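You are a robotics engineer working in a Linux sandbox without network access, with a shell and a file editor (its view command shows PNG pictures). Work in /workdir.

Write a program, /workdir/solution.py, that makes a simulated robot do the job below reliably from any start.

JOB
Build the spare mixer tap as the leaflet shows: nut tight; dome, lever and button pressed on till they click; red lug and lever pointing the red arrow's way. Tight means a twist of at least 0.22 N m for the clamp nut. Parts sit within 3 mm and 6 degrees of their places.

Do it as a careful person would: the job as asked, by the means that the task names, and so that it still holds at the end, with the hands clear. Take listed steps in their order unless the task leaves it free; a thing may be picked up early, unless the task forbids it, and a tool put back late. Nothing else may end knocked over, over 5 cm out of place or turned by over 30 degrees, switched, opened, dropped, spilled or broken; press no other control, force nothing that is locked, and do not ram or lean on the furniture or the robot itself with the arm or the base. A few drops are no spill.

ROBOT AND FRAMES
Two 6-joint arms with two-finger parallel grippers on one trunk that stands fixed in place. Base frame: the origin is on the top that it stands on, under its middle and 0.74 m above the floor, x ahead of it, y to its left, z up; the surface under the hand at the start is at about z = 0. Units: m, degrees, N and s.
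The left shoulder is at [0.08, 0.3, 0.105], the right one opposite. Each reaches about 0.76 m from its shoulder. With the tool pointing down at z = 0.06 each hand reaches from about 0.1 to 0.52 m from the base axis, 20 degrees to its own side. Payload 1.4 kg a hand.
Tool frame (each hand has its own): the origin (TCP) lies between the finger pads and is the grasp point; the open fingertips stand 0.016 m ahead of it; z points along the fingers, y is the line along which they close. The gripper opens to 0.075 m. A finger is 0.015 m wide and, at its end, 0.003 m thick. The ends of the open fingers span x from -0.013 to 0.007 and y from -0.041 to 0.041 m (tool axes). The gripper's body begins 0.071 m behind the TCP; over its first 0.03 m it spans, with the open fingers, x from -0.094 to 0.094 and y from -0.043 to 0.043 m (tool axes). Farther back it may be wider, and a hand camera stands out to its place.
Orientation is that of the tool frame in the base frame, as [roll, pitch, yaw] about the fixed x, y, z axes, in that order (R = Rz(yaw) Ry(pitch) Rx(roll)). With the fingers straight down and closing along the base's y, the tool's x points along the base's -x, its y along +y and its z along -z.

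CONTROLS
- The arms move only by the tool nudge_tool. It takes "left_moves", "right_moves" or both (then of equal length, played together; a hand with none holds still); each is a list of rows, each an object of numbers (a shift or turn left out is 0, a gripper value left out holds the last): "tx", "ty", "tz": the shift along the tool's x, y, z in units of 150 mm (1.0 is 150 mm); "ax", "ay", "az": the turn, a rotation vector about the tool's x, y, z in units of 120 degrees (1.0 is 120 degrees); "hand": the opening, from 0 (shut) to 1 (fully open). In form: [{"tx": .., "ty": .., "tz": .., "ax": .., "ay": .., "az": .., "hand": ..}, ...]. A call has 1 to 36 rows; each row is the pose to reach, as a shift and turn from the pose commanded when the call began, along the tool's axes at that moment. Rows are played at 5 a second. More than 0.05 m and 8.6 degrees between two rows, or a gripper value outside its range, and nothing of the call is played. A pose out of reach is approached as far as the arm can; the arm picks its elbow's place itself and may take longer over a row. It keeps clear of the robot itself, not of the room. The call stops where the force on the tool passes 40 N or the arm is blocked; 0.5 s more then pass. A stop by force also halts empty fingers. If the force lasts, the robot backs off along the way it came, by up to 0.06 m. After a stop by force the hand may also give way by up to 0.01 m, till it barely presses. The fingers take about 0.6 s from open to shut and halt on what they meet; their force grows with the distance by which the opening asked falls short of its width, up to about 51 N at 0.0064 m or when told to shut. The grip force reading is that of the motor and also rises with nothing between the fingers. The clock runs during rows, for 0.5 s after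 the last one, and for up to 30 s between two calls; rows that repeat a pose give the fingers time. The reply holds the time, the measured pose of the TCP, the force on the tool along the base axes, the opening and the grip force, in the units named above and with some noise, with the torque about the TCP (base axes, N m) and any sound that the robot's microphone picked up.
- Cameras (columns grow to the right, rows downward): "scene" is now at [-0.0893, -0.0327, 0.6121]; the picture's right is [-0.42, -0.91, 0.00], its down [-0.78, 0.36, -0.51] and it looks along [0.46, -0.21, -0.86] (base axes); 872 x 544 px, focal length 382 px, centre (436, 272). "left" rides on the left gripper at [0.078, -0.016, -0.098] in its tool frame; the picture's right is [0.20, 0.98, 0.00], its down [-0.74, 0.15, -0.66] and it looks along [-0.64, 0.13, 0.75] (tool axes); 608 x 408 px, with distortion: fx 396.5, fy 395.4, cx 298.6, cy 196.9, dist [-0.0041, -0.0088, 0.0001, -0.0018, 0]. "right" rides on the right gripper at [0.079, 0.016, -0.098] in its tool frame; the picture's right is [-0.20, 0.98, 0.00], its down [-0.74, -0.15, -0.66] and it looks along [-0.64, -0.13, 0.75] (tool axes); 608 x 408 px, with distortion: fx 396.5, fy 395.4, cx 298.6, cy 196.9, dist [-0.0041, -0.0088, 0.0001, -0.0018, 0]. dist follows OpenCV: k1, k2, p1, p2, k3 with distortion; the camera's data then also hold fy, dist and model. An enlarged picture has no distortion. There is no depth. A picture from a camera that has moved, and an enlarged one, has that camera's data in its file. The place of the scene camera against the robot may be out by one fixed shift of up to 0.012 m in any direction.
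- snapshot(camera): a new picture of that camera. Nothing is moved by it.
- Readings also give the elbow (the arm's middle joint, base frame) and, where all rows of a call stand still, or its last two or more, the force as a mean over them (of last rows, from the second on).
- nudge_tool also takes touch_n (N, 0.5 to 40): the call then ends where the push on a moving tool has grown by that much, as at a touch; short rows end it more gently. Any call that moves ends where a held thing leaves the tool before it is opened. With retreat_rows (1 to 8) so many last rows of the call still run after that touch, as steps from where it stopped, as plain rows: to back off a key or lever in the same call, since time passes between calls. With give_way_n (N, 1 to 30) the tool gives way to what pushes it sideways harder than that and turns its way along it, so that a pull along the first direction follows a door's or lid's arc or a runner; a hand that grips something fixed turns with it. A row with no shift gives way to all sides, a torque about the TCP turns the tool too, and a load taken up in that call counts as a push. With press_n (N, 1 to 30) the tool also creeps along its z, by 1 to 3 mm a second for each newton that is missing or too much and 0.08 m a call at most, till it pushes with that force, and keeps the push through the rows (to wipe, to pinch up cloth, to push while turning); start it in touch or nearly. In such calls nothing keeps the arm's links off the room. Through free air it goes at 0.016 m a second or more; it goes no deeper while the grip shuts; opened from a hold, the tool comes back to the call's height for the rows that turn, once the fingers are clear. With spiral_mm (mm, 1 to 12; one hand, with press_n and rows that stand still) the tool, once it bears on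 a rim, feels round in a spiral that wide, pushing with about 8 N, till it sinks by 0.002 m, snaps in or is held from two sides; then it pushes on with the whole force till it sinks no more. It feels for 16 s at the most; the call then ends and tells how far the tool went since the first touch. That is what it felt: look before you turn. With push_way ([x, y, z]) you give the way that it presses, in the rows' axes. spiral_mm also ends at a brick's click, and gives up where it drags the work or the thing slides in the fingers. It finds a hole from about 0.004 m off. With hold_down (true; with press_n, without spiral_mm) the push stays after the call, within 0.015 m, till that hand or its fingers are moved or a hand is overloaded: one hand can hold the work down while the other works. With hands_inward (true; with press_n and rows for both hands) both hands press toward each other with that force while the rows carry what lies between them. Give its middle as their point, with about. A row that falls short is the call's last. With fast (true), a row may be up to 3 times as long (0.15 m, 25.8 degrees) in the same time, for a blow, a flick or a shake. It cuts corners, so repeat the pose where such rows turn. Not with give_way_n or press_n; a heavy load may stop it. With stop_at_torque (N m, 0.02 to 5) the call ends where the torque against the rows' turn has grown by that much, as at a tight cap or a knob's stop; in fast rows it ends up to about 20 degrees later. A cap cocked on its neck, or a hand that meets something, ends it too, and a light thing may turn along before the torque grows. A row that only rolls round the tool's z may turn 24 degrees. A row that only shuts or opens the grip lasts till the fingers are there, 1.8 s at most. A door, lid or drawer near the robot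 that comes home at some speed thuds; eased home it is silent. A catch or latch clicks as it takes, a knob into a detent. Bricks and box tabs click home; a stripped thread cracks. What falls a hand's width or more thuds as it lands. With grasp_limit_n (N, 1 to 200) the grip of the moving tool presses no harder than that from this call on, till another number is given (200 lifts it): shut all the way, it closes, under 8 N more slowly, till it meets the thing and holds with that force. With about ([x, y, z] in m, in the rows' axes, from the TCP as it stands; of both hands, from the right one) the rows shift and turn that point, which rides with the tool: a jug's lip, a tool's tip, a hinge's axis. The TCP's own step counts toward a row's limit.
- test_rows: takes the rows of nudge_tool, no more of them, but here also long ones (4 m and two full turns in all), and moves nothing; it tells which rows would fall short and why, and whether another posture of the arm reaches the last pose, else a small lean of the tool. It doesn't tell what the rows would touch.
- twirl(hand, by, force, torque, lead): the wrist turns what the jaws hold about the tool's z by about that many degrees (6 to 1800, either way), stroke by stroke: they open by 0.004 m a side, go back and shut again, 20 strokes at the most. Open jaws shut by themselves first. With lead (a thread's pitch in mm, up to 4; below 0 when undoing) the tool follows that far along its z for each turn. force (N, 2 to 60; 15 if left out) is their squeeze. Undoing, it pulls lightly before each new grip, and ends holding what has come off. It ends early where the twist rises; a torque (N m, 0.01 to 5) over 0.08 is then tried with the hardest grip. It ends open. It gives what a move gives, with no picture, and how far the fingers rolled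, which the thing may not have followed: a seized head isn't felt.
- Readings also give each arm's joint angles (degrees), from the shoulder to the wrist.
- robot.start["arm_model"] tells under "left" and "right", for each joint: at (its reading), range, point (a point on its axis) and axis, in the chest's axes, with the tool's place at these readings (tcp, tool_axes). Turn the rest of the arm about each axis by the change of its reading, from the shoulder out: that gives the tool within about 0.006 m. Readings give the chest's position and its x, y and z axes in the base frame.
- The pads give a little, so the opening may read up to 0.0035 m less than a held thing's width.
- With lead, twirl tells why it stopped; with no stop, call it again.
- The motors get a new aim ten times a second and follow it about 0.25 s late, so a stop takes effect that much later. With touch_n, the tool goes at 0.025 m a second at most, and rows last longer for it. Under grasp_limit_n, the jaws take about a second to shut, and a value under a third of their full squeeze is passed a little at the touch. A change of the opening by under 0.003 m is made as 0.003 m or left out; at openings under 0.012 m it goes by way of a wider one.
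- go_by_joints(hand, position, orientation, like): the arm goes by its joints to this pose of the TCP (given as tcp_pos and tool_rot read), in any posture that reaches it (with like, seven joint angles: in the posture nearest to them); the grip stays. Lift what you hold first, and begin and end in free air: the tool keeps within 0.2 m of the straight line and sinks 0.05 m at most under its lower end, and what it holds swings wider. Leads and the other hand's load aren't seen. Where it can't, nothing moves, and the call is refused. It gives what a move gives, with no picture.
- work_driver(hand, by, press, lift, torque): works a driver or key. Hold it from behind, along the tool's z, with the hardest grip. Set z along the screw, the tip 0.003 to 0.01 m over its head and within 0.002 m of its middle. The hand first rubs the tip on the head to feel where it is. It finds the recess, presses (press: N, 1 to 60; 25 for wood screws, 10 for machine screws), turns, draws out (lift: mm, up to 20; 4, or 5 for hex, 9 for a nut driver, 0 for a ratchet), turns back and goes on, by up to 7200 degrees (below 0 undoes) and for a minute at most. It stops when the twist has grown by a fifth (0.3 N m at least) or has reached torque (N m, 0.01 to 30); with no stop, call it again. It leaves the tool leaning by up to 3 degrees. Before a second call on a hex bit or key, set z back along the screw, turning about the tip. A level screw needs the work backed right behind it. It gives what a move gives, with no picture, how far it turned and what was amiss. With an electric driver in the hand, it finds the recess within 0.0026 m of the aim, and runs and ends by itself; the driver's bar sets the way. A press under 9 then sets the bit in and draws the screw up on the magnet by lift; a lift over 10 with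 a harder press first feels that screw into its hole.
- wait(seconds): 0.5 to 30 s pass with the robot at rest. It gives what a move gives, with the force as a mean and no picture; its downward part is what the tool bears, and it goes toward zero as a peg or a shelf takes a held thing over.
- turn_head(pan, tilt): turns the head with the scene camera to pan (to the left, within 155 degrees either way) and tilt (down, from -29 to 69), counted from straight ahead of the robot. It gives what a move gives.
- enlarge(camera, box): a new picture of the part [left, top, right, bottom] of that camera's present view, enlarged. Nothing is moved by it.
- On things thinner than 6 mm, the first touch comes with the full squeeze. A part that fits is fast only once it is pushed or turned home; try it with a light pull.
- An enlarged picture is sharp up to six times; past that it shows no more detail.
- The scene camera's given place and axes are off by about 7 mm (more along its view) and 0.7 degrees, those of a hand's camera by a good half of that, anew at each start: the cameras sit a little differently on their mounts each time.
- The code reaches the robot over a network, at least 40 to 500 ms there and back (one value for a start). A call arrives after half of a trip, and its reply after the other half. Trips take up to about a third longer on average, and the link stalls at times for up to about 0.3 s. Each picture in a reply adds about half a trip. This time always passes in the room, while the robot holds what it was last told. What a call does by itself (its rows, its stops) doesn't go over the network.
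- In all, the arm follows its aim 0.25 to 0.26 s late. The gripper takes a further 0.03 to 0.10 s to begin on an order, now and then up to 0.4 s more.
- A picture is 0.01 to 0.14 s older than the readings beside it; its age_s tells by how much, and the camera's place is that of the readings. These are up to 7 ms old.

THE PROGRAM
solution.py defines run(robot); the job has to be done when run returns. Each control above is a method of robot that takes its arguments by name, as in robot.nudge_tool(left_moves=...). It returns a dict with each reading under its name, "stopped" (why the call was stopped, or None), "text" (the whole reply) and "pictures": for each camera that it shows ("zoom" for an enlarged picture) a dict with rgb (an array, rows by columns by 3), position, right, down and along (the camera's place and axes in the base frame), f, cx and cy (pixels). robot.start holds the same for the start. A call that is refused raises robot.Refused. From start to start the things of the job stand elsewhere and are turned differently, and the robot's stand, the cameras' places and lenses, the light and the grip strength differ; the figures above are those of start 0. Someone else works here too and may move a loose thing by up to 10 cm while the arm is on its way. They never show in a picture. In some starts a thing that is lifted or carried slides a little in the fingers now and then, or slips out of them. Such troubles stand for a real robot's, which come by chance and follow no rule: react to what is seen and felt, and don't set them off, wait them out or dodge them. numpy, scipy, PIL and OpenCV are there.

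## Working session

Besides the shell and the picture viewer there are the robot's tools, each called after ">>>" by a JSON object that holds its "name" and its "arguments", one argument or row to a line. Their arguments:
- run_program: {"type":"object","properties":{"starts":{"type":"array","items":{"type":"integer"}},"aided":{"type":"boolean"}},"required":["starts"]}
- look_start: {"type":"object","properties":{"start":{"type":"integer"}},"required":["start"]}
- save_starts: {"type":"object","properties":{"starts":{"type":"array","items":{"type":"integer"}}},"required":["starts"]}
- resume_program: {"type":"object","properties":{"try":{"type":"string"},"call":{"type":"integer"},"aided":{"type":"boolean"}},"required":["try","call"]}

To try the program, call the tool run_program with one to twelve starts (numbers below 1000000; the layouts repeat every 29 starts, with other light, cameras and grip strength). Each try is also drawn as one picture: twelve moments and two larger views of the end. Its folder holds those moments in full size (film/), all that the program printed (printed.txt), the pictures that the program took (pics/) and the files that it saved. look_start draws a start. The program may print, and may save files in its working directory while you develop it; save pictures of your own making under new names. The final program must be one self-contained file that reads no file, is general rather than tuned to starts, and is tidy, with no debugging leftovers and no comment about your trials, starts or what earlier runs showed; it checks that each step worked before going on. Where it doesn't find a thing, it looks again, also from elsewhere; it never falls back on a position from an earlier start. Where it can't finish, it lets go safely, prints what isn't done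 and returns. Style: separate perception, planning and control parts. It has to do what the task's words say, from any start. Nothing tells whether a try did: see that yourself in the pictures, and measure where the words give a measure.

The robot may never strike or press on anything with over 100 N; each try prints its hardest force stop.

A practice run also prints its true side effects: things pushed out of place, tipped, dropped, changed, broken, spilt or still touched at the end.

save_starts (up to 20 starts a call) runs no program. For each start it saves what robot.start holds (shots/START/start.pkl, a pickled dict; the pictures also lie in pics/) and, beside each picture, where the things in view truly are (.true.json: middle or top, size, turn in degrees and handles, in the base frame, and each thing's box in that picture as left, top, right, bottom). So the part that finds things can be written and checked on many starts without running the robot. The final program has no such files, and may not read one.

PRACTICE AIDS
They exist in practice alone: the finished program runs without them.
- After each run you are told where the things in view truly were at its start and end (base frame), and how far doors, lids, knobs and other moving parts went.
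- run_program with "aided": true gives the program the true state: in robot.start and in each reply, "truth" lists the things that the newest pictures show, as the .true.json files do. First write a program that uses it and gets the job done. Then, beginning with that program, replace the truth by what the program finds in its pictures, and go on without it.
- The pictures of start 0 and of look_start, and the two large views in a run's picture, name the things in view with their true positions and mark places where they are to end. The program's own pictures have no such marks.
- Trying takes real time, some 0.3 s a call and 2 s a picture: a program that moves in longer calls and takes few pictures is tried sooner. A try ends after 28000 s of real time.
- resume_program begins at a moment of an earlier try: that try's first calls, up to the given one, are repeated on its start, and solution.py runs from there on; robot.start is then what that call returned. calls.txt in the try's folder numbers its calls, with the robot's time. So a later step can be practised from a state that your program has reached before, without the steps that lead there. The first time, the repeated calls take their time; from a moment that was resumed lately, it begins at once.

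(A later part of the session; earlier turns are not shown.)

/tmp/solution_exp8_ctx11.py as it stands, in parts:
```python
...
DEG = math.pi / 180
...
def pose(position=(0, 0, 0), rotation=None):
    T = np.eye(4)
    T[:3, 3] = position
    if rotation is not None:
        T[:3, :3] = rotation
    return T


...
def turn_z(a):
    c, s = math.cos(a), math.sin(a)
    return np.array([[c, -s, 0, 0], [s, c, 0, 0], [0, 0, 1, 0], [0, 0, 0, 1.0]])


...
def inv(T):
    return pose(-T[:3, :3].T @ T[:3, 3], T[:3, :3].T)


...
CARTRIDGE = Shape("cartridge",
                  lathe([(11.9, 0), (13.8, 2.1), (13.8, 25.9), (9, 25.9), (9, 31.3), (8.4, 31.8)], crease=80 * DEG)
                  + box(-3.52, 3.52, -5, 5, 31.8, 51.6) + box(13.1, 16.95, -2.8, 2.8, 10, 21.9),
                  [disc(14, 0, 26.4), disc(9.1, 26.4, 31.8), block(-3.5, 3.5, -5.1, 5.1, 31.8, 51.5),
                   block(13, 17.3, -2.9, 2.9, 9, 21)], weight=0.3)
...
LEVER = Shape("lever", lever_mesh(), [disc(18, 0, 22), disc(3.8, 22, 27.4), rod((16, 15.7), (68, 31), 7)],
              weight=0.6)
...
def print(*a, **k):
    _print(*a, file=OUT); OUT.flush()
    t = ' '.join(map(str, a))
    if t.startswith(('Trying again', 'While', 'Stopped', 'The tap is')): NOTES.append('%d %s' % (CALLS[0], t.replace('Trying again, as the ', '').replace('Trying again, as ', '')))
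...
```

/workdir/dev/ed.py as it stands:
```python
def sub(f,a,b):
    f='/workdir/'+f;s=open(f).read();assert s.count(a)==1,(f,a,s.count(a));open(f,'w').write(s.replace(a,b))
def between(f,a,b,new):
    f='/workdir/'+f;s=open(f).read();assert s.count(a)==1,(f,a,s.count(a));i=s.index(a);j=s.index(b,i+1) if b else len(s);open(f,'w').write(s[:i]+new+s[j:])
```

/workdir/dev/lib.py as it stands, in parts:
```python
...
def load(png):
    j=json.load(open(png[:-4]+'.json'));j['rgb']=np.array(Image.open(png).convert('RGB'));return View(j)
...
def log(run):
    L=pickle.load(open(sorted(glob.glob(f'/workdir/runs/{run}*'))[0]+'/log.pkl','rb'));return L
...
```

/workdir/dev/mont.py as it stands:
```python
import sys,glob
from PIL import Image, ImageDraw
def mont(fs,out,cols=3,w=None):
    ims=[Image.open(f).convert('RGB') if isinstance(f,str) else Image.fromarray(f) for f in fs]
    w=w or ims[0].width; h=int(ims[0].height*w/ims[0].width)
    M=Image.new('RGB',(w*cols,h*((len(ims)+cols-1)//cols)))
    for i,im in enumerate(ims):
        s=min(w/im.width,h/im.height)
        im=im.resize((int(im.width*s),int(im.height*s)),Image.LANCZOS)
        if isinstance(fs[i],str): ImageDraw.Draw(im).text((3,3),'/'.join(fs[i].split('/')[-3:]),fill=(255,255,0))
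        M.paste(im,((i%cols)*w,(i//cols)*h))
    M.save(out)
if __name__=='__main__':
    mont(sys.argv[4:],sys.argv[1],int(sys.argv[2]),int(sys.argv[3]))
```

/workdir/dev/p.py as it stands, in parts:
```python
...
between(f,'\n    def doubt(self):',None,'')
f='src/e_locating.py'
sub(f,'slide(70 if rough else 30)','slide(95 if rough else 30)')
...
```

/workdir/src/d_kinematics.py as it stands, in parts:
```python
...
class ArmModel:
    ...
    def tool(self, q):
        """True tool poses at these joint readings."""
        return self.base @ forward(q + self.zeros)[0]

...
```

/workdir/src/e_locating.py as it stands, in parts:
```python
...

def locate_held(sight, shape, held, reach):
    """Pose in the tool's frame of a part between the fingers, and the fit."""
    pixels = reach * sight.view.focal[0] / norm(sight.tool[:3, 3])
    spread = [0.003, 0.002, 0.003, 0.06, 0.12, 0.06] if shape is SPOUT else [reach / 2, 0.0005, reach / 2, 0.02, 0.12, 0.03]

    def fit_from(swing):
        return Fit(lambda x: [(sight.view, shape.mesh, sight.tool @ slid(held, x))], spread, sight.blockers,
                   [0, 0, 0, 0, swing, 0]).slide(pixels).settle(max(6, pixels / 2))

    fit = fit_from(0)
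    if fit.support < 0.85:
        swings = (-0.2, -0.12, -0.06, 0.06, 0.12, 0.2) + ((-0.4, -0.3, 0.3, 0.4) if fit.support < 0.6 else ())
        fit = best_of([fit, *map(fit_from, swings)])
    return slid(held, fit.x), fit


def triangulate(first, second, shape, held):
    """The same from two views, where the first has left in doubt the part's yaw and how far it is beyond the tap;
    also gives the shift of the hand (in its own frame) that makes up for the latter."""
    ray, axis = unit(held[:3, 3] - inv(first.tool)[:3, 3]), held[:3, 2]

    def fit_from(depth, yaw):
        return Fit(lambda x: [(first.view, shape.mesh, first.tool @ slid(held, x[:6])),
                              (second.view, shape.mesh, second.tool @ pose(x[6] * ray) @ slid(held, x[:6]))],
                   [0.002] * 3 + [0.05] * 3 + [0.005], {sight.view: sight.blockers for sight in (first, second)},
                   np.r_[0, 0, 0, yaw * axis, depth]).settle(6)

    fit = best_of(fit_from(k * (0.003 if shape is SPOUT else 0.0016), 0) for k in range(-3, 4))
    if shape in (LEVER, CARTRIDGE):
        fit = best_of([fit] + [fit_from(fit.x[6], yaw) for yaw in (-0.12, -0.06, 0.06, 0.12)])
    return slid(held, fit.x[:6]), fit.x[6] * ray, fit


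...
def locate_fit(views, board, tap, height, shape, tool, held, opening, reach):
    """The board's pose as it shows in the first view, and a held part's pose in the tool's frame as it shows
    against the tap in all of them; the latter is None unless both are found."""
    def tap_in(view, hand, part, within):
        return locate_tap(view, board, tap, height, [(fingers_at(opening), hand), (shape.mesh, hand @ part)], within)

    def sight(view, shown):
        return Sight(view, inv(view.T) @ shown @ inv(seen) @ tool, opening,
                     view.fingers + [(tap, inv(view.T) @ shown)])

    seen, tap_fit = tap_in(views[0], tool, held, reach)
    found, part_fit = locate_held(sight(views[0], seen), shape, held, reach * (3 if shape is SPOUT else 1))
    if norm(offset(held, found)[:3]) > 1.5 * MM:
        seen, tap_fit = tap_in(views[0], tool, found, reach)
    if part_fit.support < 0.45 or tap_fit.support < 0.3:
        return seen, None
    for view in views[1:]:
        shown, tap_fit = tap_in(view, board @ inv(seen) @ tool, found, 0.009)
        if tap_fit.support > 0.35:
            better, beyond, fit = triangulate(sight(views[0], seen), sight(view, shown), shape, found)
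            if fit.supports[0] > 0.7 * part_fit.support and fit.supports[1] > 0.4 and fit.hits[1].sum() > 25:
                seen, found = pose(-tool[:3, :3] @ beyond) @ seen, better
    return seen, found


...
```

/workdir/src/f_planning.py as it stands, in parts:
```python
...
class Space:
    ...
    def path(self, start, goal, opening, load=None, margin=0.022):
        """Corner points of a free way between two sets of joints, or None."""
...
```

```bash
cd /workdir; sed -n 420,680p src/f_planning.py; cat src/g_control.py
```

```text
             @ shift(2 * MM, 0, -short * MM), width, cost + (lean / 50) ** 2)
            for x, z, slope, width, short, cost in stations
            for flip in (0, math.pi) for roll in range(-90, 91, 15) for lean in range(-45, 46, 15)]
    return [row + (k, True) for k, row in enumerate(rows)]


class Step:
    """One picture of the leaflet. Heights (millimetres) are those of the part's origin: where it meets the
    tap, where it has been led onto each narrow place, and where it comes to rest. A part that clicks on has
    a crown: the height of its top, the gap between the fingertips that press on it and the force that it may take.
    A snug one has to be lined up from two sides."""

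    def __init__(self, shape, grasps, squeeze, yaws, heights, rest=np.eye(4), crown=None, snug=False):
        self.shape, self.grasps, self.squeeze, self.snug = shape, Grasps(shape, grasps), squeeze, snug
        self.yaws, self.rest, self.crown = np.array(yaws), rest, crown
        self.entry, *self.stages, self.home = np.array(heights) * MM
        self.keyed = len(yaws) < 3

    def targets(self, board):
        return np.array([board @ shift(z=self.home) @ turn_z(yaw) for yaw in self.yaws])


def leaflet_steps():
    ring = round_grasps(48, (0, 2.5), 10.5)
    return [Step(GASKET, plate_grasps(56, ((-1.5, 0), (0, 1))), 20, (0, math.pi), (POST_TOP, 119, 100, 55, DECK)),
            Step(PLATE, plate_grasps(55, ((0, 0),)), 50, (0, math.pi), (POST_TOP, 119, 100, 56, 45)),
            Step(RING, ring, 16, HEADINGS, (POST_TOP, 119, 100, 62, 56)),
            Step(SPOUT, spout_grasps(), 60, HEADINGS, (POST_TOP, 119, 109, 99, 88, 77, 69, 64),
                 rest=shift(z=12.3 * MM) @ turn_y(30 * DEG), snug=True),
            Step(RING, ring, 16, HEADINGS, (POST_TOP, 119, 105.2)),
            Step(CARTRIDGE, cartridge_grasps(), 30, (0,), (POST_TOP, 119, 109, 105), snug=True),
            Step(NUT, round_grasps(43, (3, 11), 14), 35, HEADINGS, (156.5, 131, 121)),
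            Step(DOME, round_grasps(50, (2, 10), 13), 60, HEADINGS, (156.5, 138, 126, 114.5), crown=(25.7, 26, 24)),
            Step(LEVER, round_grasps(36, (2, 12), 13, symmetric=False), 60, (0,), (156.5, 149, 141), crown=(22, 16, 24),
                 snug=True),
            Step(BUTTON, round_grasps(17, (0, 2.5), 9), 60, HEADINGS, (168.5, 164), crown=(10.5, 0, 18), snug=True)]


def taking_costs(space, T, lift, grasps, chosen):
    """Cost of taking (or setting down) a thing at pose T with each chosen grasp."""
    at, width = T @ grasps.T[chosen], grasps.width[chosen]
    return space.posture_cost([(at, opened(width)), (at @ shift(z=-BACK_OFF / 2), opened(width)),
                               (at @ shift(z=-BACK_OFF), opened(width)), (raised(at, lift), width)])


def lag_of(q, asked):
    """How far the tool stands from where it is asked to be; at more than MOST_LAG the robot takes it for blocked."""
    return np.linalg.norm(forward(asked)[0][..., :3, 3] - forward(q)[0][..., :3, 3], axis=-1)


def pressing_costs(space, T, force):
    """Cost of pressing down at these tool poses, for which the soft arm has to be asked far beyond them."""
    q = space.arm.joints(T)
    asked = q + strain(q, np.r_[-force * UP, 0, 0, 0])
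    return np.nan_to_num(np.clip((lag_of(q, asked) - MOST_LAG) / 0.01 + 1, 0, 5)) + 3 * (joint_margin(asked) < 0)


def fitting_costs(space, step, board, grips, widths, least=3.5 * DEG):
    """Cost of fitting a part held by each grip (tool in the part's frame), for each of the step's yaws."""
    targets, rise = step.targets(board), step.entry + HOVER - step.home
    gap = np.minimum(space.load_gap(targets, step.shape, space.loose),
                     space.load_gap(raised(targets, rise), step.shape, space.loose))
    at, width = targets[None] @ grips[:, None], widths[:, None]
    low = raised(at, dip(at, step.home + 0.001))
    cost = space.posture_cost([(low, opened(width)), (raised(at, rise), width), (raised(at, rise / 2), width),
                               (low @ shift(z=-BACK_OFF), opened(width))], least)
    cost += np.where(gap > 0.004, 2 * np.clip(1 - gap / 0.04, 0, 1) ** 2, np.inf)
    if step.crown:
        cost += pressing_costs(space, at, step.crown[2])
    if step.shape is SPOUT:
        alive = np.isfinite(cost)
        gap = space.sight_gap(space.arm.joints(raised(at[alive], rise)), apply(board, (0, 0, step.entry + 0.03)))
        cost[alive] += np.where(gap > 0.015, 2 * np.clip(1 - gap / 0.05, 0, 1), np.inf)
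        cost += 0.4 * np.abs(wrap(step.yaws))
    return cost


def family_costs(space, step, board):
    """Cost of fitting the part with a grasp of each family."""
    grasps = step.grasps
    costs, first = np.full(len(grasps.first), np.inf), grasps.first[grasps.fits[grasps.first]]
    costs[grasps.family[first]] = fitting_costs(space, step, board, grasps.T[first], grasps.width[first]).min(1)
    return costs


def free_spots(room, thing, rest, yaws):
    """Poses on the mat at which the thing could be set down, and how cramped each is."""
    spots = np.array([shift(x, y) @ turn_z(yaw) @ rest for x in np.arange(0.12, 0.55, 0.035)
                      for y in np.arange(-0.65, 0.65, 0.035) for yaw in yaws])
    skins = carried(spots, thing.shape.skin)
    gap = distance(room.solids([thing]) + room.arm_feet(), skins).min(1)
    on_mat = (skins[:, :, :2] @ room.mat[:, :2].T + room.mat[:, 2] < -0.03).all((1, 2))
    keep = (gap > 0.012) & on_mat
    return spots[keep], 2 * (1 - gap[keep] / FAR) ** 2


class Carry:
    """Which arm takes a part with which grasp, and the spot at which it is set down if it can't go home at once."""

    def __init__(self, cost, side, grasp, spot=None):
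        self.cost, self.side, self.grasp, self.spot = cost, side, grasp, spot


def plan_carry(room, thing, step, fines):
    """The cheapest way home for a part, at once or by way of the mat; fines add to the cost of each arm's grasps."""
    grasps, spaces, takes, fits, plans = step.grasps, {}, {}, {}, []
    for side in room.arms:
        spaces[side] = space = room.space(side, [thing])
        takes[side] = grasps.cost + fines[side] + taking_costs(space, thing.T, room.lift(thing), grasps, slice(None))
        fits[side] = family_costs(space, step, room.board.T)
        total = takes[side] + fits[side][grasps.family]
        plans.append(Carry(total.min(), side, int(total.argmin())))
    if min(plan.cost for plan in plans) > 5.5 + min(fit.min() for fit in fits.values()):
        plans += plan_relays(room, thing, step, spaces, takes, fits)
    return min(plans, key=lambda plan: plan.cost)


def plan_relays(room, thing, step, spaces, takes, fits):
    """Carries to spots on the mat from which the part can be taken anew and fitted."""
    grasps = step.grasps
    spots, cramped = free_spots(room, thing, step.rest, HEADINGS[::3] if step.keyed or step.shape is SPOUT else [0])
    depth = np.minimum(0, (hand_ball_centres(step.rest @ grasps.T, opened(grasps.width))[..., 2] - HAND_BALLS[:, 3]).min(1))
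    legs = []
    for setting_down in (True, False):
        options = {}
        for side, space in spaces.items():
            if setting_down:
                by_family = np.full(len(grasps.first), np.inf)
                np.minimum.at(by_family, grasps.family, takes[side])
            else:
                by_family = fits[side] + grasps.cost[grasps.first]
            cost = np.where(depth < -0.0012, np.inf, by_family[grasps.family])
            usable = np.flatnonzero(cost < cost.min() + 3) if np.isfinite(cost.min()) else []
            if len(usable):
                chosen = usable[::math.ceil(len(usable) / 47)]
                at = spots[:, None] @ grasps.T[chosen]
                reach = space.posture_cost([(at, None), (raised(at, 0.03), None)])
                options[side] = chosen, cost[chosen], (reach + cost[chosen]).min(1)
        if not options:
            return []
        legs.append(options)
    hopes = cramped + sum(np.min([hope for _, _, hope in options.values()], axis=0) for options in legs)
    hopes += np.linalg.norm(spots[:, :2, 3] - thing.T[:2, 3], axis=1)
    plans = []
    for k in np.argsort(hopes)[:min(150, np.isfinite(hopes).sum())]:
        if plans and min(plan.cost for plan in plans) < hopes[k] + 3.0:
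            break
        best = []
        for options in legs:
            costs = [(cost + taking_costs(spaces[side], spots[k], 0.025, grasps, chosen), side, chosen)
                     for side, (chosen, cost, _) in options.items()]
            best.append(min((c.min(), side, chosen[c.argmin()]) for c, side, chosen in costs))
        (down, side, grasp), (up, _, _) = best
        kin = np.flatnonzero(grasps.family == grasps.family[grasp])
        taken = kin[takes[side][kin].argmin()]
        plans.append(Carry(down + up + cramped[k] + 2.0, side, int(taken),
                           spots[k] @ grasps.T[grasp] @ inv(grasps.T[taken])))
    return plans


def plan_put_down(room, space, thing, step, grip, width):
    """A pose on the mat at which the thing can be set down as it is held: the way it rests, if that can be."""
    hanging = pose(rotation=(tool_axes(0, 15 * DEG) @ inv(grip))[:3, :3])
    for rest in (step.rest, raised(hanging, -apply(hanging, thing.shape.skin)[:, 2].min())):
        spots, cost = free_spots(room, thing, rest, HEADINGS[::3])
        cost += 8 * np.abs(np.linalg.norm(spots[:, :2, 3] - space.arm.base[:2, 3], axis=1) - 0.3) \
            + 3 * np.abs(spots[:, 1, 3]) + space.posture_cost([(spots @ grip, None)])
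        best = np.argsort(cost)[:400]
        at = raised(spots[best] @ grip, dip(rest @ grip, 0.002))
        cost = cost[best] + space.posture_cost([(at, opened(width)), (raised(at, 0.025), width),
                                                (at @ shift(z=-BACK_OFF), opened(width))])
        if np.isfinite(cost).any():
            return spots[best[cost.argmin()]]
    raise Trouble(f"there is no place for the {thing.shape.name}")


def leading_run(cost, q):
    """For each row of poses along an arc: how many of them, from the first on, can be passed without a jump."""
    smooth = np.nan_to_num(np.abs(np.diff(q, axis=1, prepend=q[:, :1])).max(-1), nan=9.0) < 25 * DEG
    return np.cumprod(np.isfinite(cost) & smooth, axis=1).sum(1)


def plan_stroke(space, T, grasps):
    """For the nut at pose T: the grasp at which the best clockwise stroke begins, and that stroke's angle."""
    at = T @ grasps.T
    cost = space.posture_cost([(at, opened(grasps.width)), (raised(at, -0.005), opened(grasps.width))], 4 * DEG)
    ends = cost + space.posture_cost([(at @ shift(z=-BACK_OFF), opened(grasps.width))])
    start = np.arange(len(at))
    arcs = start[:, None] - start[:, None] % len(HEADINGS) + (start[:, None] - np.arange(19)) % len(HEADINGS)
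    count = leading_run(ends[arcs], space.arm.joints(at)[arcs])
    merit = np.where(np.arange(19) < count[:, None], np.arange(19) - 2 * np.maximum.accumulate(cost[arcs], axis=1), -99)
    grasp, steps = np.unravel_index(np.argmax(merit - grasps.cost[:, None]), merit.shape)
    return int(grasp), steps * 10 * DEG


def swivel_arcs(room, spout, yaw):
    """The spout's poses along each free way round from where it points to that yaw, the shorter first."""
    now = yaw_of(inv(room.board.T) @ spout.T)
    short = wrap(yaw - now)
    solids = room.solids(fitted=False) + [solid for side in room.arms for solid in room.arm_solids(side, PARKED[side])]
    for angle in (short, short - math.copysign(2 * math.pi, short)):
        arc = np.array([room.board.T @ shift(z=spout.T[2, 3]) @ turn_z(now + a)
                        for a in np.linspace(0, angle, 2 + int(abs(angle) / (8 * DEG)))])
        gaps = distance(solids, carried(arc, SPOUT.skin)).min(1)
        if gaps.min() >= min(0.012, gaps[0] - 0.002, gaps[-1] - 0.002):
            yield arc


def plan_swivel(space, arc, grips, widths, costs):
    """The grip that takes the spout farthest along an arc: (merit, grip, number of the arc's poses passed)."""
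    at, width = arc[None] @ grips[:, None], widths[:, None]
    cost = space.posture_cost([(at, opened(width))], 3 * DEG)
    count = leading_run(cost, space.arm.joints(at))
    ends = np.full(cost.shape, np.inf)
    alive = np.arange(len(arc)) < count[:, None]
    ends[alive] = space.posture_cost([(at[alive] @ shift(z=-BACK_OFF), np.broadcast_to(opened(width), cost.shape)[alive])])
    merit = np.arange(len(arc)) + 4 * (np.arange(len(arc)) == len(arc) - 1) \
        - np.maximum.accumulate(cost, axis=1) - ends - ends[:, :1] - costs[:, None]
    merit[:, 0] = -np.inf
    grip, last = np.unravel_index(np.argmax(merit), merit.shape)
    return merit[grip, last], int(grip), int(last) + 1


def hindrance(room, spout, yaw, steps):
    """How much harder than usual these steps are while the spout points along that yaw."""
    before, total = spout.T, 0.0
    spout.T = room.board.T @ shift(z=before[2, 3]) @ turn_z(yaw)
    for step in steps:
        grasps, spaces = step.grasps, [room.space(side) for side in room.arms]
        costs = [min((family_costs(space, step, room.board.T) + grasps.cost[grasps.first]).min() for space in spaces)]
        if step.shape is NUT:
            span = max(plan_stroke(space, room.board.T @ shift(z=step.home), grasps)[1] for space in spaces)
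            costs[0] += 2 * max(0, 100 * DEG / (span + 1e-6) - 1)
        for thing in room.all(step.shape):
            costs.append(min((taking_costs(room.space(side, [thing]), thing.T, room.lift(thing), grasps, slice(None))
                              + grasps.cost).min() for side in room.arms))
        total += np.clip(np.array(costs) - 2.0, 0, 20).sum()
    spout.T = before
    return total


def best_spout_yaw(room, spout, steps):
    """Where the spout should point during these steps: the arrow's way, unless it is in the hands' way there."""
    best = hindrance(room, spout, 0.0, steps), 0.0
    for yaw in np.array([30, -30, 60, -60, 90, -90, 120, -120]) * DEG:
        trouble = 3.0 + 0.5 * abs(yaw)
        if trouble < best[0] and next(swivel_arcs(room, spout, yaw), None) is not None:
            best = min(best, (trouble + hindrance(room, spout, yaw, steps), yaw))
    return best[1]


def plan_press(space, T, step):
    """Cost and tool pose for pressing a part at pose T down with the fingertips on its top."""
    height, gap, force = step.crown
    poses = T @ np.array([pinch(heading, lean, height, height) for lean in LEANS for heading in HEADINGS])
    cost = space.posture_cost([(raised(poses, 0.003), gap * MM), (raised(poses, 0.025), gap * MM)])
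    cost += pressing_costs(space, poses, force + 8) + np.repeat((LEANS / (25 * DEG)) ** 2, len(HEADINGS))
    return cost.min(), poses[cost.argmin()]


# ======================================================================================
# CONTROL: the robot's calls, and moving one hand along joint paths
# ======================================================================================

ROW_KEYS = ("tx", "ty", "tz", "ax", "ay", "az")
ROW_UNITS = np.array([0.15] * 3 + [120 * DEG] * 3)
ROW_SHIFT, ROW_TURN, ROWS_PER_CALL = 0.04, 7.2 * DEG, 24
FRICTION_LAG = np.array([0.15, 0.24, 0.22, 0.22, 0.22, 0.22]) * DEG


class Trouble(Exception):
    """A step did not work out."""


class Stopped(Trouble):
    """The robot ended a move early."""


class Missing(Trouble):
    """A thing is not where it was."""


class Awkward(Trouble):
    """A part lies badly in the fingers."""


class Rig:
    """The robot, with its newest readings and the number of clicks heard."""

    def __init__(self, robot):
        self.robot, self.readings, self.clicks, self.hands = robot, dict(robot.start), 0, []
        self.lenses = {name: View(picture) for name, picture in robot.start["pictures"].items()}

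    def call(self, name, **arguments):
        try:
            reply = getattr(self.robot, name)(**arguments)
        except self.robot.Refused as refusal:
            raise Trouble(f"{name} was refused: {refusal}")
        self.readings.update(reply)
        heard = reply["text"].partition("heard:")[2].partition("\n")[0]
        self.clicks += "snap" in heard or "click" in heard
        return reply

    def picture(self, camera, around=None):
        """A new view, enlarged round some points in the camera's frame if they are given."""
        if around is None:
            return View(self.call("snapshot", camera=camera)["pictures"][camera])
        lens = self.lenses[camera]
        size = np.array([lens.width, lens.height], float)
        uv = np.clip(lens.pixels(around.reshape(-1, 3)), 0, size)
        half = size / 2 * np.clip((np.ptp(uv, axis=0) / size).max(), 1 / 6, 1)
        middle = np.clip((uv.min(0) + uv.max(0)) / 2, half, size - half)
        box_ = [int(round(v)) for v in (*(middle - half), *(middle + half))]
        return View(self.call("enlarge", camera=camera, box=box_)["pictures"]["zoom"])


class Head:
    """The scene camera; errors tell how it truly sits against its told pose, at each pan and tilt."""

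    def __init__(self, rig):
        self.rig, self.errors, self.angles = rig, {}, None
        self.told = rig.lenses["scene"].told

    def camera(self):
        return self.told @ self.errors.get(self.angles, next(iter(self.errors.values()), np.eye(4)))

    def turn(self, pan, tilt):
        """Turns to these degrees, and gives the whole view."""
        if self.angles != (pan, tilt):
            self.rig.call("turn_head", pan=pan, tilt=tilt)
            self.angles = pan, tilt
        return self.picture()

    def picture(self, around=None):
        """A new view, enlarged round some points in the base frame."""
        view = self.rig.picture("scene", None if around is None else apply(inv(self.camera()), around))
        self.told = view.told
        view.T = self.camera()
        return view


class Hand:
    """Moves one arm. Joints are as the robot reads them; poses are true ones, by the arm's model.
    load is the thing in the fingers, held its pose in the tool's frame and width the opening when it was taken."""

    def __init__(self, rig, side):
        self.rig, self.side = rig, side
        self.arm = ArmModel(side, inv(self.read_pose()) @ rig.lenses[side].told)
        self.load = self.held = self.width = None
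        self.resume()
        rig.hands.append(self)

    def resume(self):
        """Takes the measured pose as the commanded one, as the robot does after a stop."""
        self.aim, self.goal, self.trim, self.push = self.read_pose(), self.q(), np.zeros(6), np.zeros(6)
        self.doubt = 2 * self.scatter()

    def scatter(self):
        """Covariance of the pose at which friction lets the tool come to rest."""
        J = jacobian(self.goal, np.zeros(3)) * FRICTION_LAG[:, None]
        return J.T @ J + np.diag([0.4 * MM] * 3 + [0.001] * 3) ** 2

    def check_aim(self):
        """The commanded pose is known only as a sum of rows; each miss in free air corrects it a little."""
        base, scatter = ARM_BASES[self.side], self.scatter()
        gain = self.doubt @ np.linalg.inv(self.doubt + scatter)
        miss = untwist(forward(self.q())[0] @ inv(forward(self.goal)[0]))
        self.aim = base @ twist(gain @ miss) @ inv(base) @ self.aim
        self.doubt += 0.04 * scatter - gain @ self.doubt

    def reading(self, name):
        return np.array(self.rig.readings[f"{self.side}_{name}"], float)

    def read_pose(self):
        return pose(self.reading("tcp_pos"),
                    Rotation.from_euler("xyz", self.reading("tool_rot"), degrees=True).as_matrix())

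    def q(self):
        return inverse(inv(ARM_BASES[self.side]) @ self.read_pose(), stretch=True)

    def tool(self):
        return self.arm.tool(self.q())

    def camera(self):
        return self.tool() @ self.arm.mount

    def part(self):
        return self.tool() @ self.held

    def landing(self, T, level):
        """The pose T of the held part, or as much above it as the fingertips would reach below a level."""
        return raised(T, dip(T @ inv(self.held), level))

    def opening(self):
        return float(self.reading("opening"))

    def picture(self, around=None):
        """A new view from the hand's camera, enlarged round some points in the base frame."""
        view = self.rig.picture(self.side, None if around is None else apply(inv(self.camera()), around))
        view.T, view.fingers = self.camera(), [(fingers_at(self.opening()), inv(self.arm.mount))]
        return view

    def nudge(self, poses, opening=None, **options):
        """One call through commanded poses."""
        rows = [dict(zip(ROW_KEYS, map(float, untwist(inv(self.aim) @ T) / ROW_UNITS))) for T in poses]
        if opening is not None:
            for row in rows:
                row["hand"] = float(np.clip(opening / FULL_OPENING, 0, 1))
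        reply = self.rig.call("nudge_tool", **{f"{self.side}_moves": rows}, **options)
        self.aim, why = poses[-1], reply["stopped"] or ("out of reach" in reply["text"] and "out of reach")
        if why:
            for hand in self.rig.hands:
                hand.resume()
        if self.load is not None and self.opening() < self.width - min(0.004, self.width / 2):
            thing, self.load = self.load, None
            thing.T, thing.lost = self.part(), True
            raise Missing(f"the {thing.shape.name} slipped out of the fingers")
        if why:
            raise Stopped(f"the {self.side} arm was stopped: {why}")

    def command(self, q, push):
        """Joints to ask for so that the soft arm stands at q, bears its load and exerts the push
        (force and torque at the tool's origin, along the base's axes)."""
        if self.load is not None:
            lift = self.load.shape.weight * UP
            lever = self.arm.tool(q)[:3, :3] @ apply(self.held, self.load.shape.balance)
            push = push + np.r_[lift, np.cross(lever, lift)]
        return q + self.trim + strain(q + self.arm.zeros, push)

    def follow(self, path, push=0.0, pace=1.0, hold=0, opening=None, rows=None, **options):
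        """Glides through a dense path of joints while the push changes evenly to the one given."""
        if np.isnan(path).any():
            raise Trouble("a pose is out of reach")
        pushes = np.linspace(self.push, push + np.zeros(6), len(path) + 1)[1:]
        commands = []
        for q, step, wrench in zip(path, np.diff(path, axis=0, prepend=self.goal[None]), pushes):
            self.trim += (FRICTION_LAG * np.sign(step) - self.trim) * (1 - np.exp(-np.abs(step) / (0.5 * DEG)))
            commands.append(self.command(q, wrench))
        commands = np.clip(commands, np.minimum(JOINT_LOW, path), np.maximum(JOINT_HIGH, path))
        T = np.concatenate([[inv(ARM_BASES[self.side]) @ self.aim], forward(commands)[0]])
        commands = np.vstack([inverse(T[0], stretch=True), commands])
        turn = Rotation.from_matrix(T[1:, :3, :3] @ T[:-1, :3, :3].transpose(0, 2, 1)).magnitude()
        effort = np.maximum(np.linalg.norm(np.diff(T[:, :3, 3], axis=0), axis=1) / ROW_SHIFT, turn / ROW_TURN) / pace
        effort = np.r_[0, np.cumsum(effort + 1e-9)]
        count = math.ceil(effort[-1] + 1.6) if effort[-1] > 0.4 else 1
        speeds = np.minimum(1, np.minimum(0.5 * (np.arange(count) + 1), 0.3 * (count - np.arange(count))))
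        speeds = speeds if rows is None else np.ones(rows)
        marks = np.r_[np.cumsum(speeds) / speeds.sum(), np.ones(hold)] * effort[-1]
        poses = ARM_BASES[self.side] @ forward(np.array([np.interp(marks, effort, c) for c in commands.T]).T)[0]
        self.goal, self.push = path[-1], pushes[-1]
        for chunk in np.array_split(poses, math.ceil(len(poses) / ROWS_PER_CALL)):
            self.nudge(chunk, opening, **options)

    def through(self, corners, **options):
        self.follow(np.vstack([np.linspace(a, b, 25) for a, b in zip(corners, corners[1:])]), hold=1, **options)
        self.check_aim()

    def line(self, *targets, **options):
        """Moves the tool along straight lines through true poses."""
        stops = [self.arm.tool(self.goal), *targets]
        poses = [moved(A, share * offset(A, B)) for A, B in zip(stops, targets) for share in np.linspace(0, 1, 12)]
        self.follow(self.arm.joints(np.array(poses)), **options)

    def miss(self, point=np.zeros(3)):
        """How far a point of the tool, and the tool's axes, are from where they should be."""
        return offset(self.tool() @ pose(point), self.arm.tool(self.goal) @ pose(point))

    def settle(self, within, upright, point=FINGERTIP, tries=3):
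        """Closes in on the goal in free air till a point of the tool is within a distance of it, level and upright."""
        for _ in range(tries):
            miss = self.miss(point)
            if max(norm(miss[:2]), 0.04 * norm(miss[3:])) < within and abs(miss[2]) < upright:
                break
            miss[2] *= abs(miss[2]) > upright / 2
            wanted = moved(self.tool() @ pose(point), miss) @ pose(-point)
            self.trim = np.clip(self.trim + np.nan_to_num(self.arm.joints(wanted) - self.q()), -1.5 * DEG, 1.5 * DEG)
            self.follow(self.goal[None], self.push, hold=1)

    def pressing(self, force, point, torque=(0, 0, 0)):
        """The push with which the hand exerts a force at a point, and a torque."""
        return np.r_[force, np.cross(point - self.arm.tool(self.goal)[:3, 3], force) + torque]

    def fingers(self, opening, squeeze=None):
        """Opens or shuts the grip where it is."""
        options = {} if squeeze is None else {"grasp_limit_n": squeeze}
        self.nudge([self.aim], opening, **options)
        return self.opening()
```

```bash
cd /workdir/dev; cat lib.py | head -60; cat > cy1.py <<'E'
from lib import *
import glob,re,os
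for d in sorted(glob.glob('../runs/02[24]_*')):
    L=pickle.load(open(d+'/log.pkl','rb')); seq=[]
    for e in L:
        w=e.get('world')
        if w:
            for s,(i,h) in w['loads'].items():
                if w['things'][i][0]=='cartridge':
                    y=inv(h)[:3,1]; a=math.atan2(y[1],y[0])/DEG; a=(a+45)%90-45
                    if not seq or abs(seq[-1]-a)>0.01: seq.append(round(a,1))
    o=[l for l in open(d+'/out.txt') if 'ontap cartridge' in l]
    print(os.path.basename(d),seq,o[-1].split()[-1] if o else None)
E
python cy1.py
```

```text
import glob,json,pickle,sys,time,os
for _f in sorted(glob.glob('/workdir/src/[a-y]_*.py')):
    exec(compile(open(_f).read(),_f,'exec'))
from PIL import Image
from mont import mont
np.set_printoptions(precision=4,suppress=True,linewidth=170)
def load(png):
    j=json.load(open(png[:-4]+'.json'));j['rgb']=np.array(Image.open(png).convert('RGB'));return View(j)
def draw(view,things,scale=1,blockers=(),crop=False,img=None):
    im=cv2.resize(view.rgb,None,fx=scale,fy=scale,interpolation=cv2.INTER_CUBIC) if img is None else img
    allp=[]
    for m,T in things:
        t=Trace(view,m,T,[(a,b) for a,b in things if a is not m]+list(blockers))
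        if not len(t.uv):continue
        o,s=view.edges_across(t.uv,t.normals,2);hit=((abs(o)<1.2)&(s>.2)).any(1)
        for p,h in zip(t.uv,hit):
            q=(p+.5)*scale-.5;allp.append(q)
            cv2.circle(im,(int(round(q[0]*8)),int(round(q[1]*8))),8,(0,255,255) if h else (255,0,255),-1,cv2.LINE_AA,3)
    if crop and allp:
        a=np.maximum(np.min(allp,0)-25,0).astype(int);b=(np.max(allp,0)+25).astype(int);im=im[a[1]:b[1],a[0]:b[0]]
    return np.ascontiguousarray(im)
def bundle(items,build,p0,ps,widths=(4,3,2,1.4,1,.7,.7),pose_s=[.01]*3+[.05]*3,verbose=True,count=500):
    """items: list of dict(view,T,blockers); fits the shape parameters and every pose"""
    p=np.array(p0,float);p0=p.copy();ps=np.array(ps,float);n=len(p)
    for w in widths:
        D=[];cache={}
        for it in items:
            key=it.get('op');bb=build if key is None else build(key)
            if key not in cache:
                m=bb(p);cache[key]=m,[bb(p+np.eye(n)[i]*1e-2) if ps[i]>0 else m for i in range(n)]
            m,ms=cache[key]
            v,T=it['view'],it['T'];t=Trace(v,m,T,it.get('blockers',()),count)
            if len(t.uv)<10: D.append(None);continue
            P=t.points(m)
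            Jp=np.stack([((v.pixels(apply(moved(T,s),P))-t.uv)*t.normals).sum(1)/1e-5 for s in np.eye(6)*1e-5],1)
            Js=np.stack([((v.pixels(apply(T,t.points(mm)))-t.uv)*t.normals).sum(1)/1e-2 for mm in ms],1)
            o,s=v.edges_across(t.uv,t.normals,int(3*w+2));D.append([Jp,Js,o,s,np.zeros(6)])
        dp=np.zeros(n);Pp=np.diag(np.maximum(ps,1e-6)**-2.)
        for k in range(6):
            sig=max(.6,w*(1-.08*k));H=Pp.copy();g=-Pp@(p+dp-p0);keep=[]
            for d,it in zip(D,items):
                if d is None:keep.append(None);continue
                Jp,Js,o,s,dx=d;miss=o-(Jp@dx+Js@dp)[:,None];od=s*np.exp(-.5*(miss/sig)**2);tr=od/(od.sum(1,keepdims=True)+.12)
                W=tr.sum(1)/sig**2/4;r=(tr*miss).sum(1)/sig**2/4
                PP=np.diag(np.array(it.get('s',pose_s))**-2.)
                A=np.linalg.inv(Jp.T@(Jp*W[:,None])+PP);Bm=Jp.T@(Js*W[:,None]);gp=Jp.T@r-PP@dx
                H+=Js.T@(Js*W[:,None])-Bm.T@A@Bm;g+=Js.T@r-Bm.T@A@gp;keep.append((A,Bm,gp))
                it['support']=float(((abs(miss)<1.2)&(s>.2)).any(1).mean())
            st=np.linalg.solve(H,g);dp+=st
            for d,kp in zip(D,keep):
                if d is not None:d[4]+=kp[0]@(kp[2]-kp[1]@st)
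        p+=dp
        for d,it in zip(D,items):
            if d is not None:it['T']=moved(it['T'],d[4])
    if verbose:print('p',p.round(2),'\n sd',np.sqrt(np.diag(np.linalg.inv(H))).round(2),'\n support',np.round([it.get('support',0) for it in items],2))
    return p
def tool_of(r,side): return pose(r[side+'_tcp_pos'],Rotation.from_euler('xyz',r[side+'_tool_rot'],degrees=True).as_matrix())
def things(r):
    t=r['truth'];return t['things'] if isinstance(t,dict) else t
def rectify(view,T,x0,x1,y0,y1,px=4,grid=10,gain=1):
022_start43 [-0.0, 0.1, 0.1, 1.0, 1.0] 0.92]
022_start44 [0.2, 1.7, 1.7, 1.5, 1.5] 0.11]
022_start46 [0.0, 0.6, 0.6, 3.2, 3.2, 4.3, 4.3] 3.49]
022_start47 [0.0, -0.1, -0.1] -0.49]
022_start49 [0.1, -0.3, 0.1, 0.1, -0.0, -0.0] 0.19]
022_start50 [-0.0, -1.4, -1.4, -0.9, -0.9] -0.06]
022_start52 [-39.9, -0.2, 0.6, 0.6, 1.3, 1.3] ]
022_start53 [0.1, -0.5, -0.5, -3.3, -3.3, -5.9, -8.9, -8.9, -10.9] -4.86]
022_start54 [] None
022_start56 [0.0, -0.3, -0.3] ]
022_start57 [-0.1, 0.7, 0.7, 1.0, 1.0, 0.9, 0.9] -0.37]
022_start58 [] None
024_start62 [-0.1, 0.8, 0.8, 0.8, 0.8, 0.9] -0.65]
024_start72 [0.0, -0.5, -0.5, -4.0, -4.0, -4.7, -4.7] -4.39]
024_start73 [0.3, 0.7, 0.7, 0.8, 0.8, 0.9] 0.42]
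024_start75 [0.1, 0.6, 0.6, 1.9, 1.9] 0.76]
024_start76 [-40.0, -0.0, 0.5, 0.5, 0.8, 0.8] -0.46]
024_start78 [-19.9, -0.1, 0.7, 0.7, 0.7] 0.17]
024_start81 [0.0, 0.3, -0.3, -0.4, -0.4] -0.42]
024_start82 [-0.2, -0.1, -0.1, -3.7, -3.7, -7.4, -7.4, -9.2, -9.2, 0.1, -0.1, -0.1, -2.6, -2.6, -4.7, -4.7, -7.1, -7.1] -3.38]
024_start83 [-0.1, 0.1, 0.2, 0.2] 1.11]
024_start85 [-0.1, -0.3, -0.2, -0.2] -0.05]
024_start86 [-0.5, 0.3, 0.3, 0.0, 0.3, 0.3] 0.01]
024_start87 [-39.9, 0.0, 0.1, 0.1] 0.69]
```

```bash
cd /workdir; python - <<'E'
import sys; sys.path.insert(0,'dev')
from ed import *
sub('src/e_locating.py','''    if shape in (LEVER, CARTRIDGE):
        fit = best_of''','''    if shape is LEVER:
        fit = best_of''')
sub('src/e_locating.py','''                seen, found = pose(-tool[:3, :3] @ beyond) @ seen, better
    return seen, found
''','''                seen, found = pose(-tool[:3, :3] @ beyond) @ seen, better
    return seen, squared(found) if shape is CARTRIDGE else found
''')
sub('src/e_locating.py','''def locate_held(sight''','''def squared(held):
    """The same for a part that is held by two flats: they lie against the pads, which fixes its yaw."""
    return held @ turn_z((math.atan2(held[1, 1], held[1, 0]) + math.pi / 4) % (math.pi / 2) - math.pi / 4)


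def locate_held(sight''')
E
for s in 024_start72 022_start52 024_start62; do echo "### $s"; awk '/== .* bearing ring/{n++} n==1' runs/$s/out.txt | grep -v "travel\|\] tap " | cut -c1-190 | head -32; done
```

```text
### 024_start72
== [102 192s] bearing ring [ 230.05 -227.94    0.13] left 1.2 497 None
### 022_start52
== [109 162s] bearing ring [ 333.84 -379.06    0.03] right 1.1 466 None
### 024_start62
== [110 172s] bearing ring [121.92  57.13  -0.13] left 1.1 425 None
```

```bash
cd /workdir; r(){ awk -v a=$2 -v b=$3 '{ if (match($0,/\[[0-9]+ /)) n=substr($0,RSTART+1,RLENGTH-2)+0 } n>=a && n<=b' runs/$1/out.txt | grep -v "travel\|\] tap " | cut -c1-${4:-175}; }; declare -f r > dev/r.sh; r 024_start72 110 156; echo; r 022_start52 122 139; echo;  r 024_start62 120 136
```

```text
[111 211s]   tapfit 0.83 261 [-0.04  0.26  0.59 -0.19 -0.    0.01]
[111 211s] held 0.82 328 [-1.91 -0.05 -0.89 -0.27 -0.53 -0.12]
[111 211s]   tapfit 0.85 267 [-0.02  0.25  0.57 -0.18  0.    0.02]
   [112 214s] settled miss [-0.33 -0.35  0.9  -0.1   0.13 -0.26] F [ 0.2  1.  -0.8] M [ 0.01 -0.01  0.  ] op 48.3 11.4
[113 214s]   tapfit 0.84 268 [ 0.13  0.16  0.56 -0.19 -0.01 -0.06]
[113 214s] held 0.79 318 [-0.01 -0.    0.01 -0.05  0.06  0.03]
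   [114 216s] lower to 130.6 lag 0.1 miss [-0.93 -0.13  0.12 -0.04  0.19 -0.13] F [0.5 0.  0. ] M [-0.01  0.03  0.03] op 48.3 12.2
   [116 219s] settled miss [ 0.87 -0.48  0.48 -0.06 -0.4   0.06] F [0.  0.  0.6] M [-0.01  0.04 -0.01] op 48.3 11.3
   [117 220s] lower to 119.6 lag -0.3 miss [-0.98  0.46 -0.28 -0.04  0.19  0.07] F [ 0.4 -0.1 -0.6] M [-0.04  0.02  0.02] op 48.3 11.9
   [118 222s] lower to 100.6 lag 0.1 miss [-0.13  0.97  0.12 -0.02  0.1   0.1 ] F [-0.3  0.4  0.6] M [-0.02  0.01 -0.02] op 48.3 12.0
   [119 225s] lower to 62.6 lag 1.4 miss [0.49 0.   1.39 0.02 0.01 0.03] F [ 0.4 -1.   1.2] M [ 0.04 -0.03 -0.01] op 47.0 14.5
   [120 226s] lower to 59.2 lag 4.5 miss [ 0.59  0.2   4.47 -0.08 -0.02  0.13] F [-0.3  0.4  5. ] M [-0.03  0.02  0.02] op 47.3 14.9
   [121 228s] bear [2.5] at 59.2 lag 4.6 miss [ 0.38  0.69  0.09 -0.05 -0.11  0.16] F [-0.4 -0.1  1.5] M [ 0.   -0.04  0.  ] op 47.3 13.6
   [124 237s] feel False off [0.71 1.26 7.13 0.22 0.68 0.24] miss [-2.9   1.2  -0.05  0.22  0.68  0.24] F [-0.9 -0.5  2. ] M [ 0.02 -0.09  0.05] op 47.3 14.4
   [125 239s] push 6 miss [-0.11  0.29 -0.36  0.2  -0.23 -0.17] F [1.6 0.2 5.7] M [-0.03  0.1  -0.02] op 47.3 14.3
   [125 239s] bear [5.5] at 59.2 lag 4.1 miss [-0.11  0.29 -0.36  0.2  -0.23 -0.17] F [1.6 0.2 5.7] M [-0.03  0.1  -0.02] op 47.3 14.3
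   [126 241s] push 6 miss [-0.98  1.19 -0.19  0.2  -0.23  0.03] F [-0.7 -0.6  6.3] M [-0.03  0.1   0.  ] op 47.3 14.7
   [127 244s] push 6 miss [-2.03  1.   -0.27  0.4   0.14  0.03] F [-1.6 -0.3  4.4] M [ 0.04 -0.11  0.03] op 47.3 14.9
   [128 248s] push 6 miss [-2.99  1.12 -0.95  0.57  0.59  0.3 ] F [-1.2 -0.8  6.1] M [ 0.01 -0.09  0.03] op 47.3 14.6
   [128 248s] feel False off [0.64 1.27 5.79 0.57 0.59 0.3 ] miss [-2.99  1.12 -0.95  0.57  0.59  0.3 ] F [-1.2 -0.8  6.1] M [ 0.01 -0.09  0.03] op 47.3 14.6
   [129 251s] lower to 134.6 lag -0.1 miss [ 0.2   1.08 -0.09  0.11  0.04 -0.07] F [-0.3 -0.2 -0.8] M [0.01 0.01 0.02] op 47.3 15.0
Trying again, as the bearing ring did not slide on.
[134 260s] front board 0.94 428 [317.98 251.1   -0.14] -3 0 [ 0.13  0.09 -0.14  0.01 -0.04  0.  ]
[136 260s] front bearing ring 0.80 330 [ 223.83 -223.54   12.37] 0 0 [-6.22  4.4  12.24 -0.06  0.47  0.  ]
== survey [136 260s] lack [] 301 20
[139 270s]   tapfit 0.81 297 [-0.51 -1.36  0.21 -0.22 -0.   -0.06]
[139 270s] held 0.73 296 [ 2.3  -0.07  4.61 -0.13 -0.82  0.34]
[139 270s]   tapfit 0.88 303 [-0.52 -1.35  0.25 -0.21  0.   -0.04]
   [141 274s] settled miss [-0.44 -0.07 -0.9   0.03  0.31  0.19] F [-0.4  0.1  0.7] M [-0.02  0.04  0.02] op 47.3 14.1
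[142 274s]   tapfit 0.88 328 [-0.16 -0.82  0.11 -0.13  0.01  0.07]
[142 274s] held 0.75 304 [-0.02  0.03  0.05  0.05 -0.01  0.08]
   [144 278s] settled miss [ 0.44  0.14 -1.52  0.09 -0.03  0.22] F [ 0.  -0.4 -0.2] M [-0.01  0.   -0.01] op 47.3 13.9
[145 278s]   tapfit 0.87 327 [ 0.06 -0.63  0.06 -0.17 -0.06  0.12]
[145 278s] held 0.76 307 [-0.02 -0.02  0.    0.05 -0.03  0.23]
   [146 280s] lower to 130.1 lag 0.3 miss [-0.32  0.53  0.34  0.18  0.22 -0.03] F [-0.4 -0.2 -0.2] M [-0.01  0.02  0.  ] op 47.3 14.6
   [148 283s] settled miss [-0.01 -0.05 -0.28  0.11  0.02  0.13] F [-0.2 -0.3 -0.2] M [-0.01  0.02 -0.01] op 47.3 14.6
   [149 284s] lower to 119.1 lag 1.1 miss [-0.67 -0.26  1.14  0.17  0.32  0.03] F [ 0.9 -0.1  0.8] M [0.   0.01 0.02] op 47.3 14.3
   [150 286s] lower to 100.1 lag 4.9 miss [-0.19  1.23  4.92  0.23 -0.15  0.19] F [0.6 1.  3.4] M [-0.01  0.06  0.  ] op 47.3 15.0
   [151 288s] bear [2.5] at 100.1 lag 4.8 miss [-0.58  0.44 -0.09  0.31  0.05  0.13] F [-0.4  0.3  0.3] M [-0.02  0.   -0.03] op 47.3 15.0
   [154 297s] feel True off [-0.15  1.94 45.37  0.58  0.86  0.18] miss [-3.62  1.74 -3.44  0.58  0.86  0.18] F [-0.7  0.1 -0.9] M [ 0.01  0.02 -0.04] op 47.3 14.9
   [155 300s] lower to 62.1 lag 0.4 miss [ 0.25 -0.34  0.44 -0.03  0.18 -0.23] F [ 0.5 -0.1 -0.3] M [ 0.04 -0.02 -0.01] op 47.0 14.5
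   [156 301s] lower to 56.1 lag 1.7 miss [ 0.32 -0.24  1.73 -0.1  -0.02 -0.17] F [-0.7  0.4  1.3] M [-0.02  0.04 -0.02] op 47.0 14.0

   [123 186s] settled miss [ 1.69 -0.27  3.56  0.44 -0.21 -0.05] F [-2.6 -2.2 -1.7] M [ 0.02 -0.02 -0.01] op 47.5 15.4
[124 186s]   tapfit 0.91 315 [ 0.62 -0.11  0.28  0.07  0.04 -0.14]
[124 186s] held 0.79 314 [ 0.01 -0.    0.01  0.01  0.01 -0.  ]
   [125 188s] lower to 130.3 lag -2.1 miss [-0.31  0.02 -2.1  -0.24  0.25  0.17] F [ 0.   0.5 -1. ] M [-0.01  0.    0.02] op 47.3 14.6
   [125 188s] settled miss [-0.31  0.02 -2.1  -0.24  0.25  0.17] F [ 0.   0.5 -1. ] M [-0.01  0.    0.02] op 47.3 14.6
   [126 189s] lower to 119.3 lag -1.0 miss [-0.27 -0.06 -1.   -0.33  0.28  0.17] F [0.7 0.3 0.8] M [-0.01  0.01 -0.01] op 47.3 14.1
   [127 191s] lower to 100.3 lag 0.9 miss [-0.28 -0.47  0.93 -0.52  0.33  0.07] F [-0.2  0.1 -0.1] M [-0.03  0.01 -0.01] op 47.3 14.5
   [128 193s] lower to 62.3 lag 1.1 miss [-0.64 -0.59  1.14 -0.11  0.    0.08] F [0.1 0.4 0.6] M [-0.01  0.03  0.03] op 47.1 14.0
   [129 194s] lower to 56.5 lag 5.8 miss [-0.46 -0.78  5.83  0.12  0.03  0.12] F [-0.7  1.1  2.1] M [-0.04  0.07  0.02] op 47.1 13.5
   [130 195s] bear [2.5] at 56.5 lag 5.8 miss [-0.85 -0.71  0.02 -0.24  0.23  0.07] F [0.2 0.8 2. ] M [ 0.02  0.03 -0.01] op 47.1 13.4
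   [133 204s] feel False off [ 0.02 -1.95  5.74 -0.25  0.52 -0.1 ] miss [-3.6  -1.88 -0.32 -0.25  0.52 -0.1 ] F [-1.4 -1.1  0.9] M [-0.03 -0.04  0.01] op 47.1 14.0
   [134 206s] push 6 miss [-1.56 -1.02 -0.67 -0.06  0.45  0.1 ] F [0.7 0.8 6. ] M [-0.01  0.1   0.01] op 47.1 13.9
   [134 206s] bear [5.5] at 56.5 lag 4.8 miss [-1.56 -1.02 -0.67 -0.06  0.45  0.1 ] F [0.7 0.8 6. ] M [-0.01  0.1   0.01] op 47.1 13.9
   [135 208s] push 6 miss [-1.76 -1.41 -0.28 -0.32  0.63 -0.06] F [-0.9 -1.3  5.2] M [ 0.01 -0.05 -0.05] op 47.1 14.2
   [136 210s] push 6 miss [-2.62 -1.71 -0.47 -0.34  0.54 -0.1 ] F [-0.6 -1.9  4.7] M [-0.01 -0.09 -0.04] op 47.1 14.0
   [137 214s] push 6 miss [-3.78 -1.71 -0.57 -0.34  0.54 -0.1 ] F [-1.7 -1.8  4.8] M [-0.02 -0.09  0.  ] op 47.1 14.2
   [137 214s] feel False off [-0.17 -1.82  4.47 -0.34  0.54 -0.1 ] miss [-3.78 -1.71 -0.57 -0.34  0.54 -0.1 ] F [-1.7 -1.8  4.8] M [-0.02 -0.09  0.  ] op 47.1 14.2
   [138 217s] lower to 134.3 lag 0.3 miss [-0.12  0.55  0.32  0.02  0.05 -0.07] F [-0.3 -0.9 -0.2] M [ 0.   -0.01 -0.01] op 47.1 13.9
Trying again, as the bearing ring did not slide on.

[121 191s]   tapfit 0.83 306 [-0.4  -0.94  0.62 -0.05 -0.06  0.03]
[121 191s] held 0.79 312 [ 0.43 -0.49  0.73 -0.02 -0.03 -0.04]
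   [122 193s] settled miss [ 0.15  0.19 -0.63 -0.07  0.03  0.16] F [0.3 0.6 0. ] M [-0.02  0.    0.03] op 47.5 11.3
[123 193s]   tapfit 0.86 301 [-0.44 -1.23  0.36 -0.05 -0.01  0.02]
[123 193s] held 0.80 316 [ 0.06 -0.02 -0.1   0.01  0.09 -0.12]
   [124 195s] lower to 130.4 lag -0.2 miss [ 0.04  0.05 -0.19  0.02  0.04  0.27] F [0.9 0.  0.3] M [-0.01  0.01 -0.02] op 47.5 10.8
   [124 195s] settled miss [ 0.04  0.05 -0.19  0.02  0.04  0.27] F [0.9 0.  0.3] M [-0.01  0.01 -0.02] op 47.5 10.8
   [125 197s] lower to 119.4 lag -0.3 miss [-0.88 -0.01 -0.28  0.11  0.15  0.24] F [ 0.5  0.2 -0.3] M [-0.01  0.   -0.02] op 47.5 11.7
   [126 198s] lower to 100.4 lag 3.9 miss [-0.88  1.12  3.95  0.18 -0.41  0.04] F [0.5 1.2 1.9] M [-0.01  0.02  0.  ] op 47.5 11.4
   [127 200s] lower to 62.4 lag 0.6 miss [-0.91  1.58  0.6   0.34 -0.1   0.14] F [1.5 0.1 0.5] M [0.01 0.05 0.01] op 47.5 11.6
   [128 202s] lower to 56.9 lag 3.2 miss [-0.79  1.57  3.2   0.24 -0.12  0.14] F [-0.4  0.   3. ] M [-0.02  0.02 -0.02] op 47.5 11.5
   [129 203s] bear [2.5] at 56.9 lag 2.8 miss [-0.99  1.38 -0.36  0.31  0.09 -0.03] F [0.1 0.6 1.8] M [-0.02 -0.02  0.03] op 47.5 11.6
   [132 212s] feel False off [ 0.27  2.69  1.8   0.76  0.43 -0.04] miss [-3.37  2.46 -1.5   0.76  0.43 -0.04] F [ 0.1 -1.  -0.5] M [0.01 0.02 0.03] op 47.5 11.6
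   [133 213s] bear [2.5] at 56.9 lag 1.0 miss [-0.68  1.6  -0.31  0.68  0.33 -0.2 ] F [ 0.6 -0.2  1.8] M [-0.02  0.    0.02] op 47.5 11.5
   BIAS bearing ring felt [-0.79  1.8   1.47  0.68  0.33 -0.2 ]
   [135 215s] fingers miss [ 0.1   0.    0.19  0.01 -0.09  0.03] F [ 0.2 -1.2  0. ] M [-0.03  0.   -0.01] op 63.6 0.0
```

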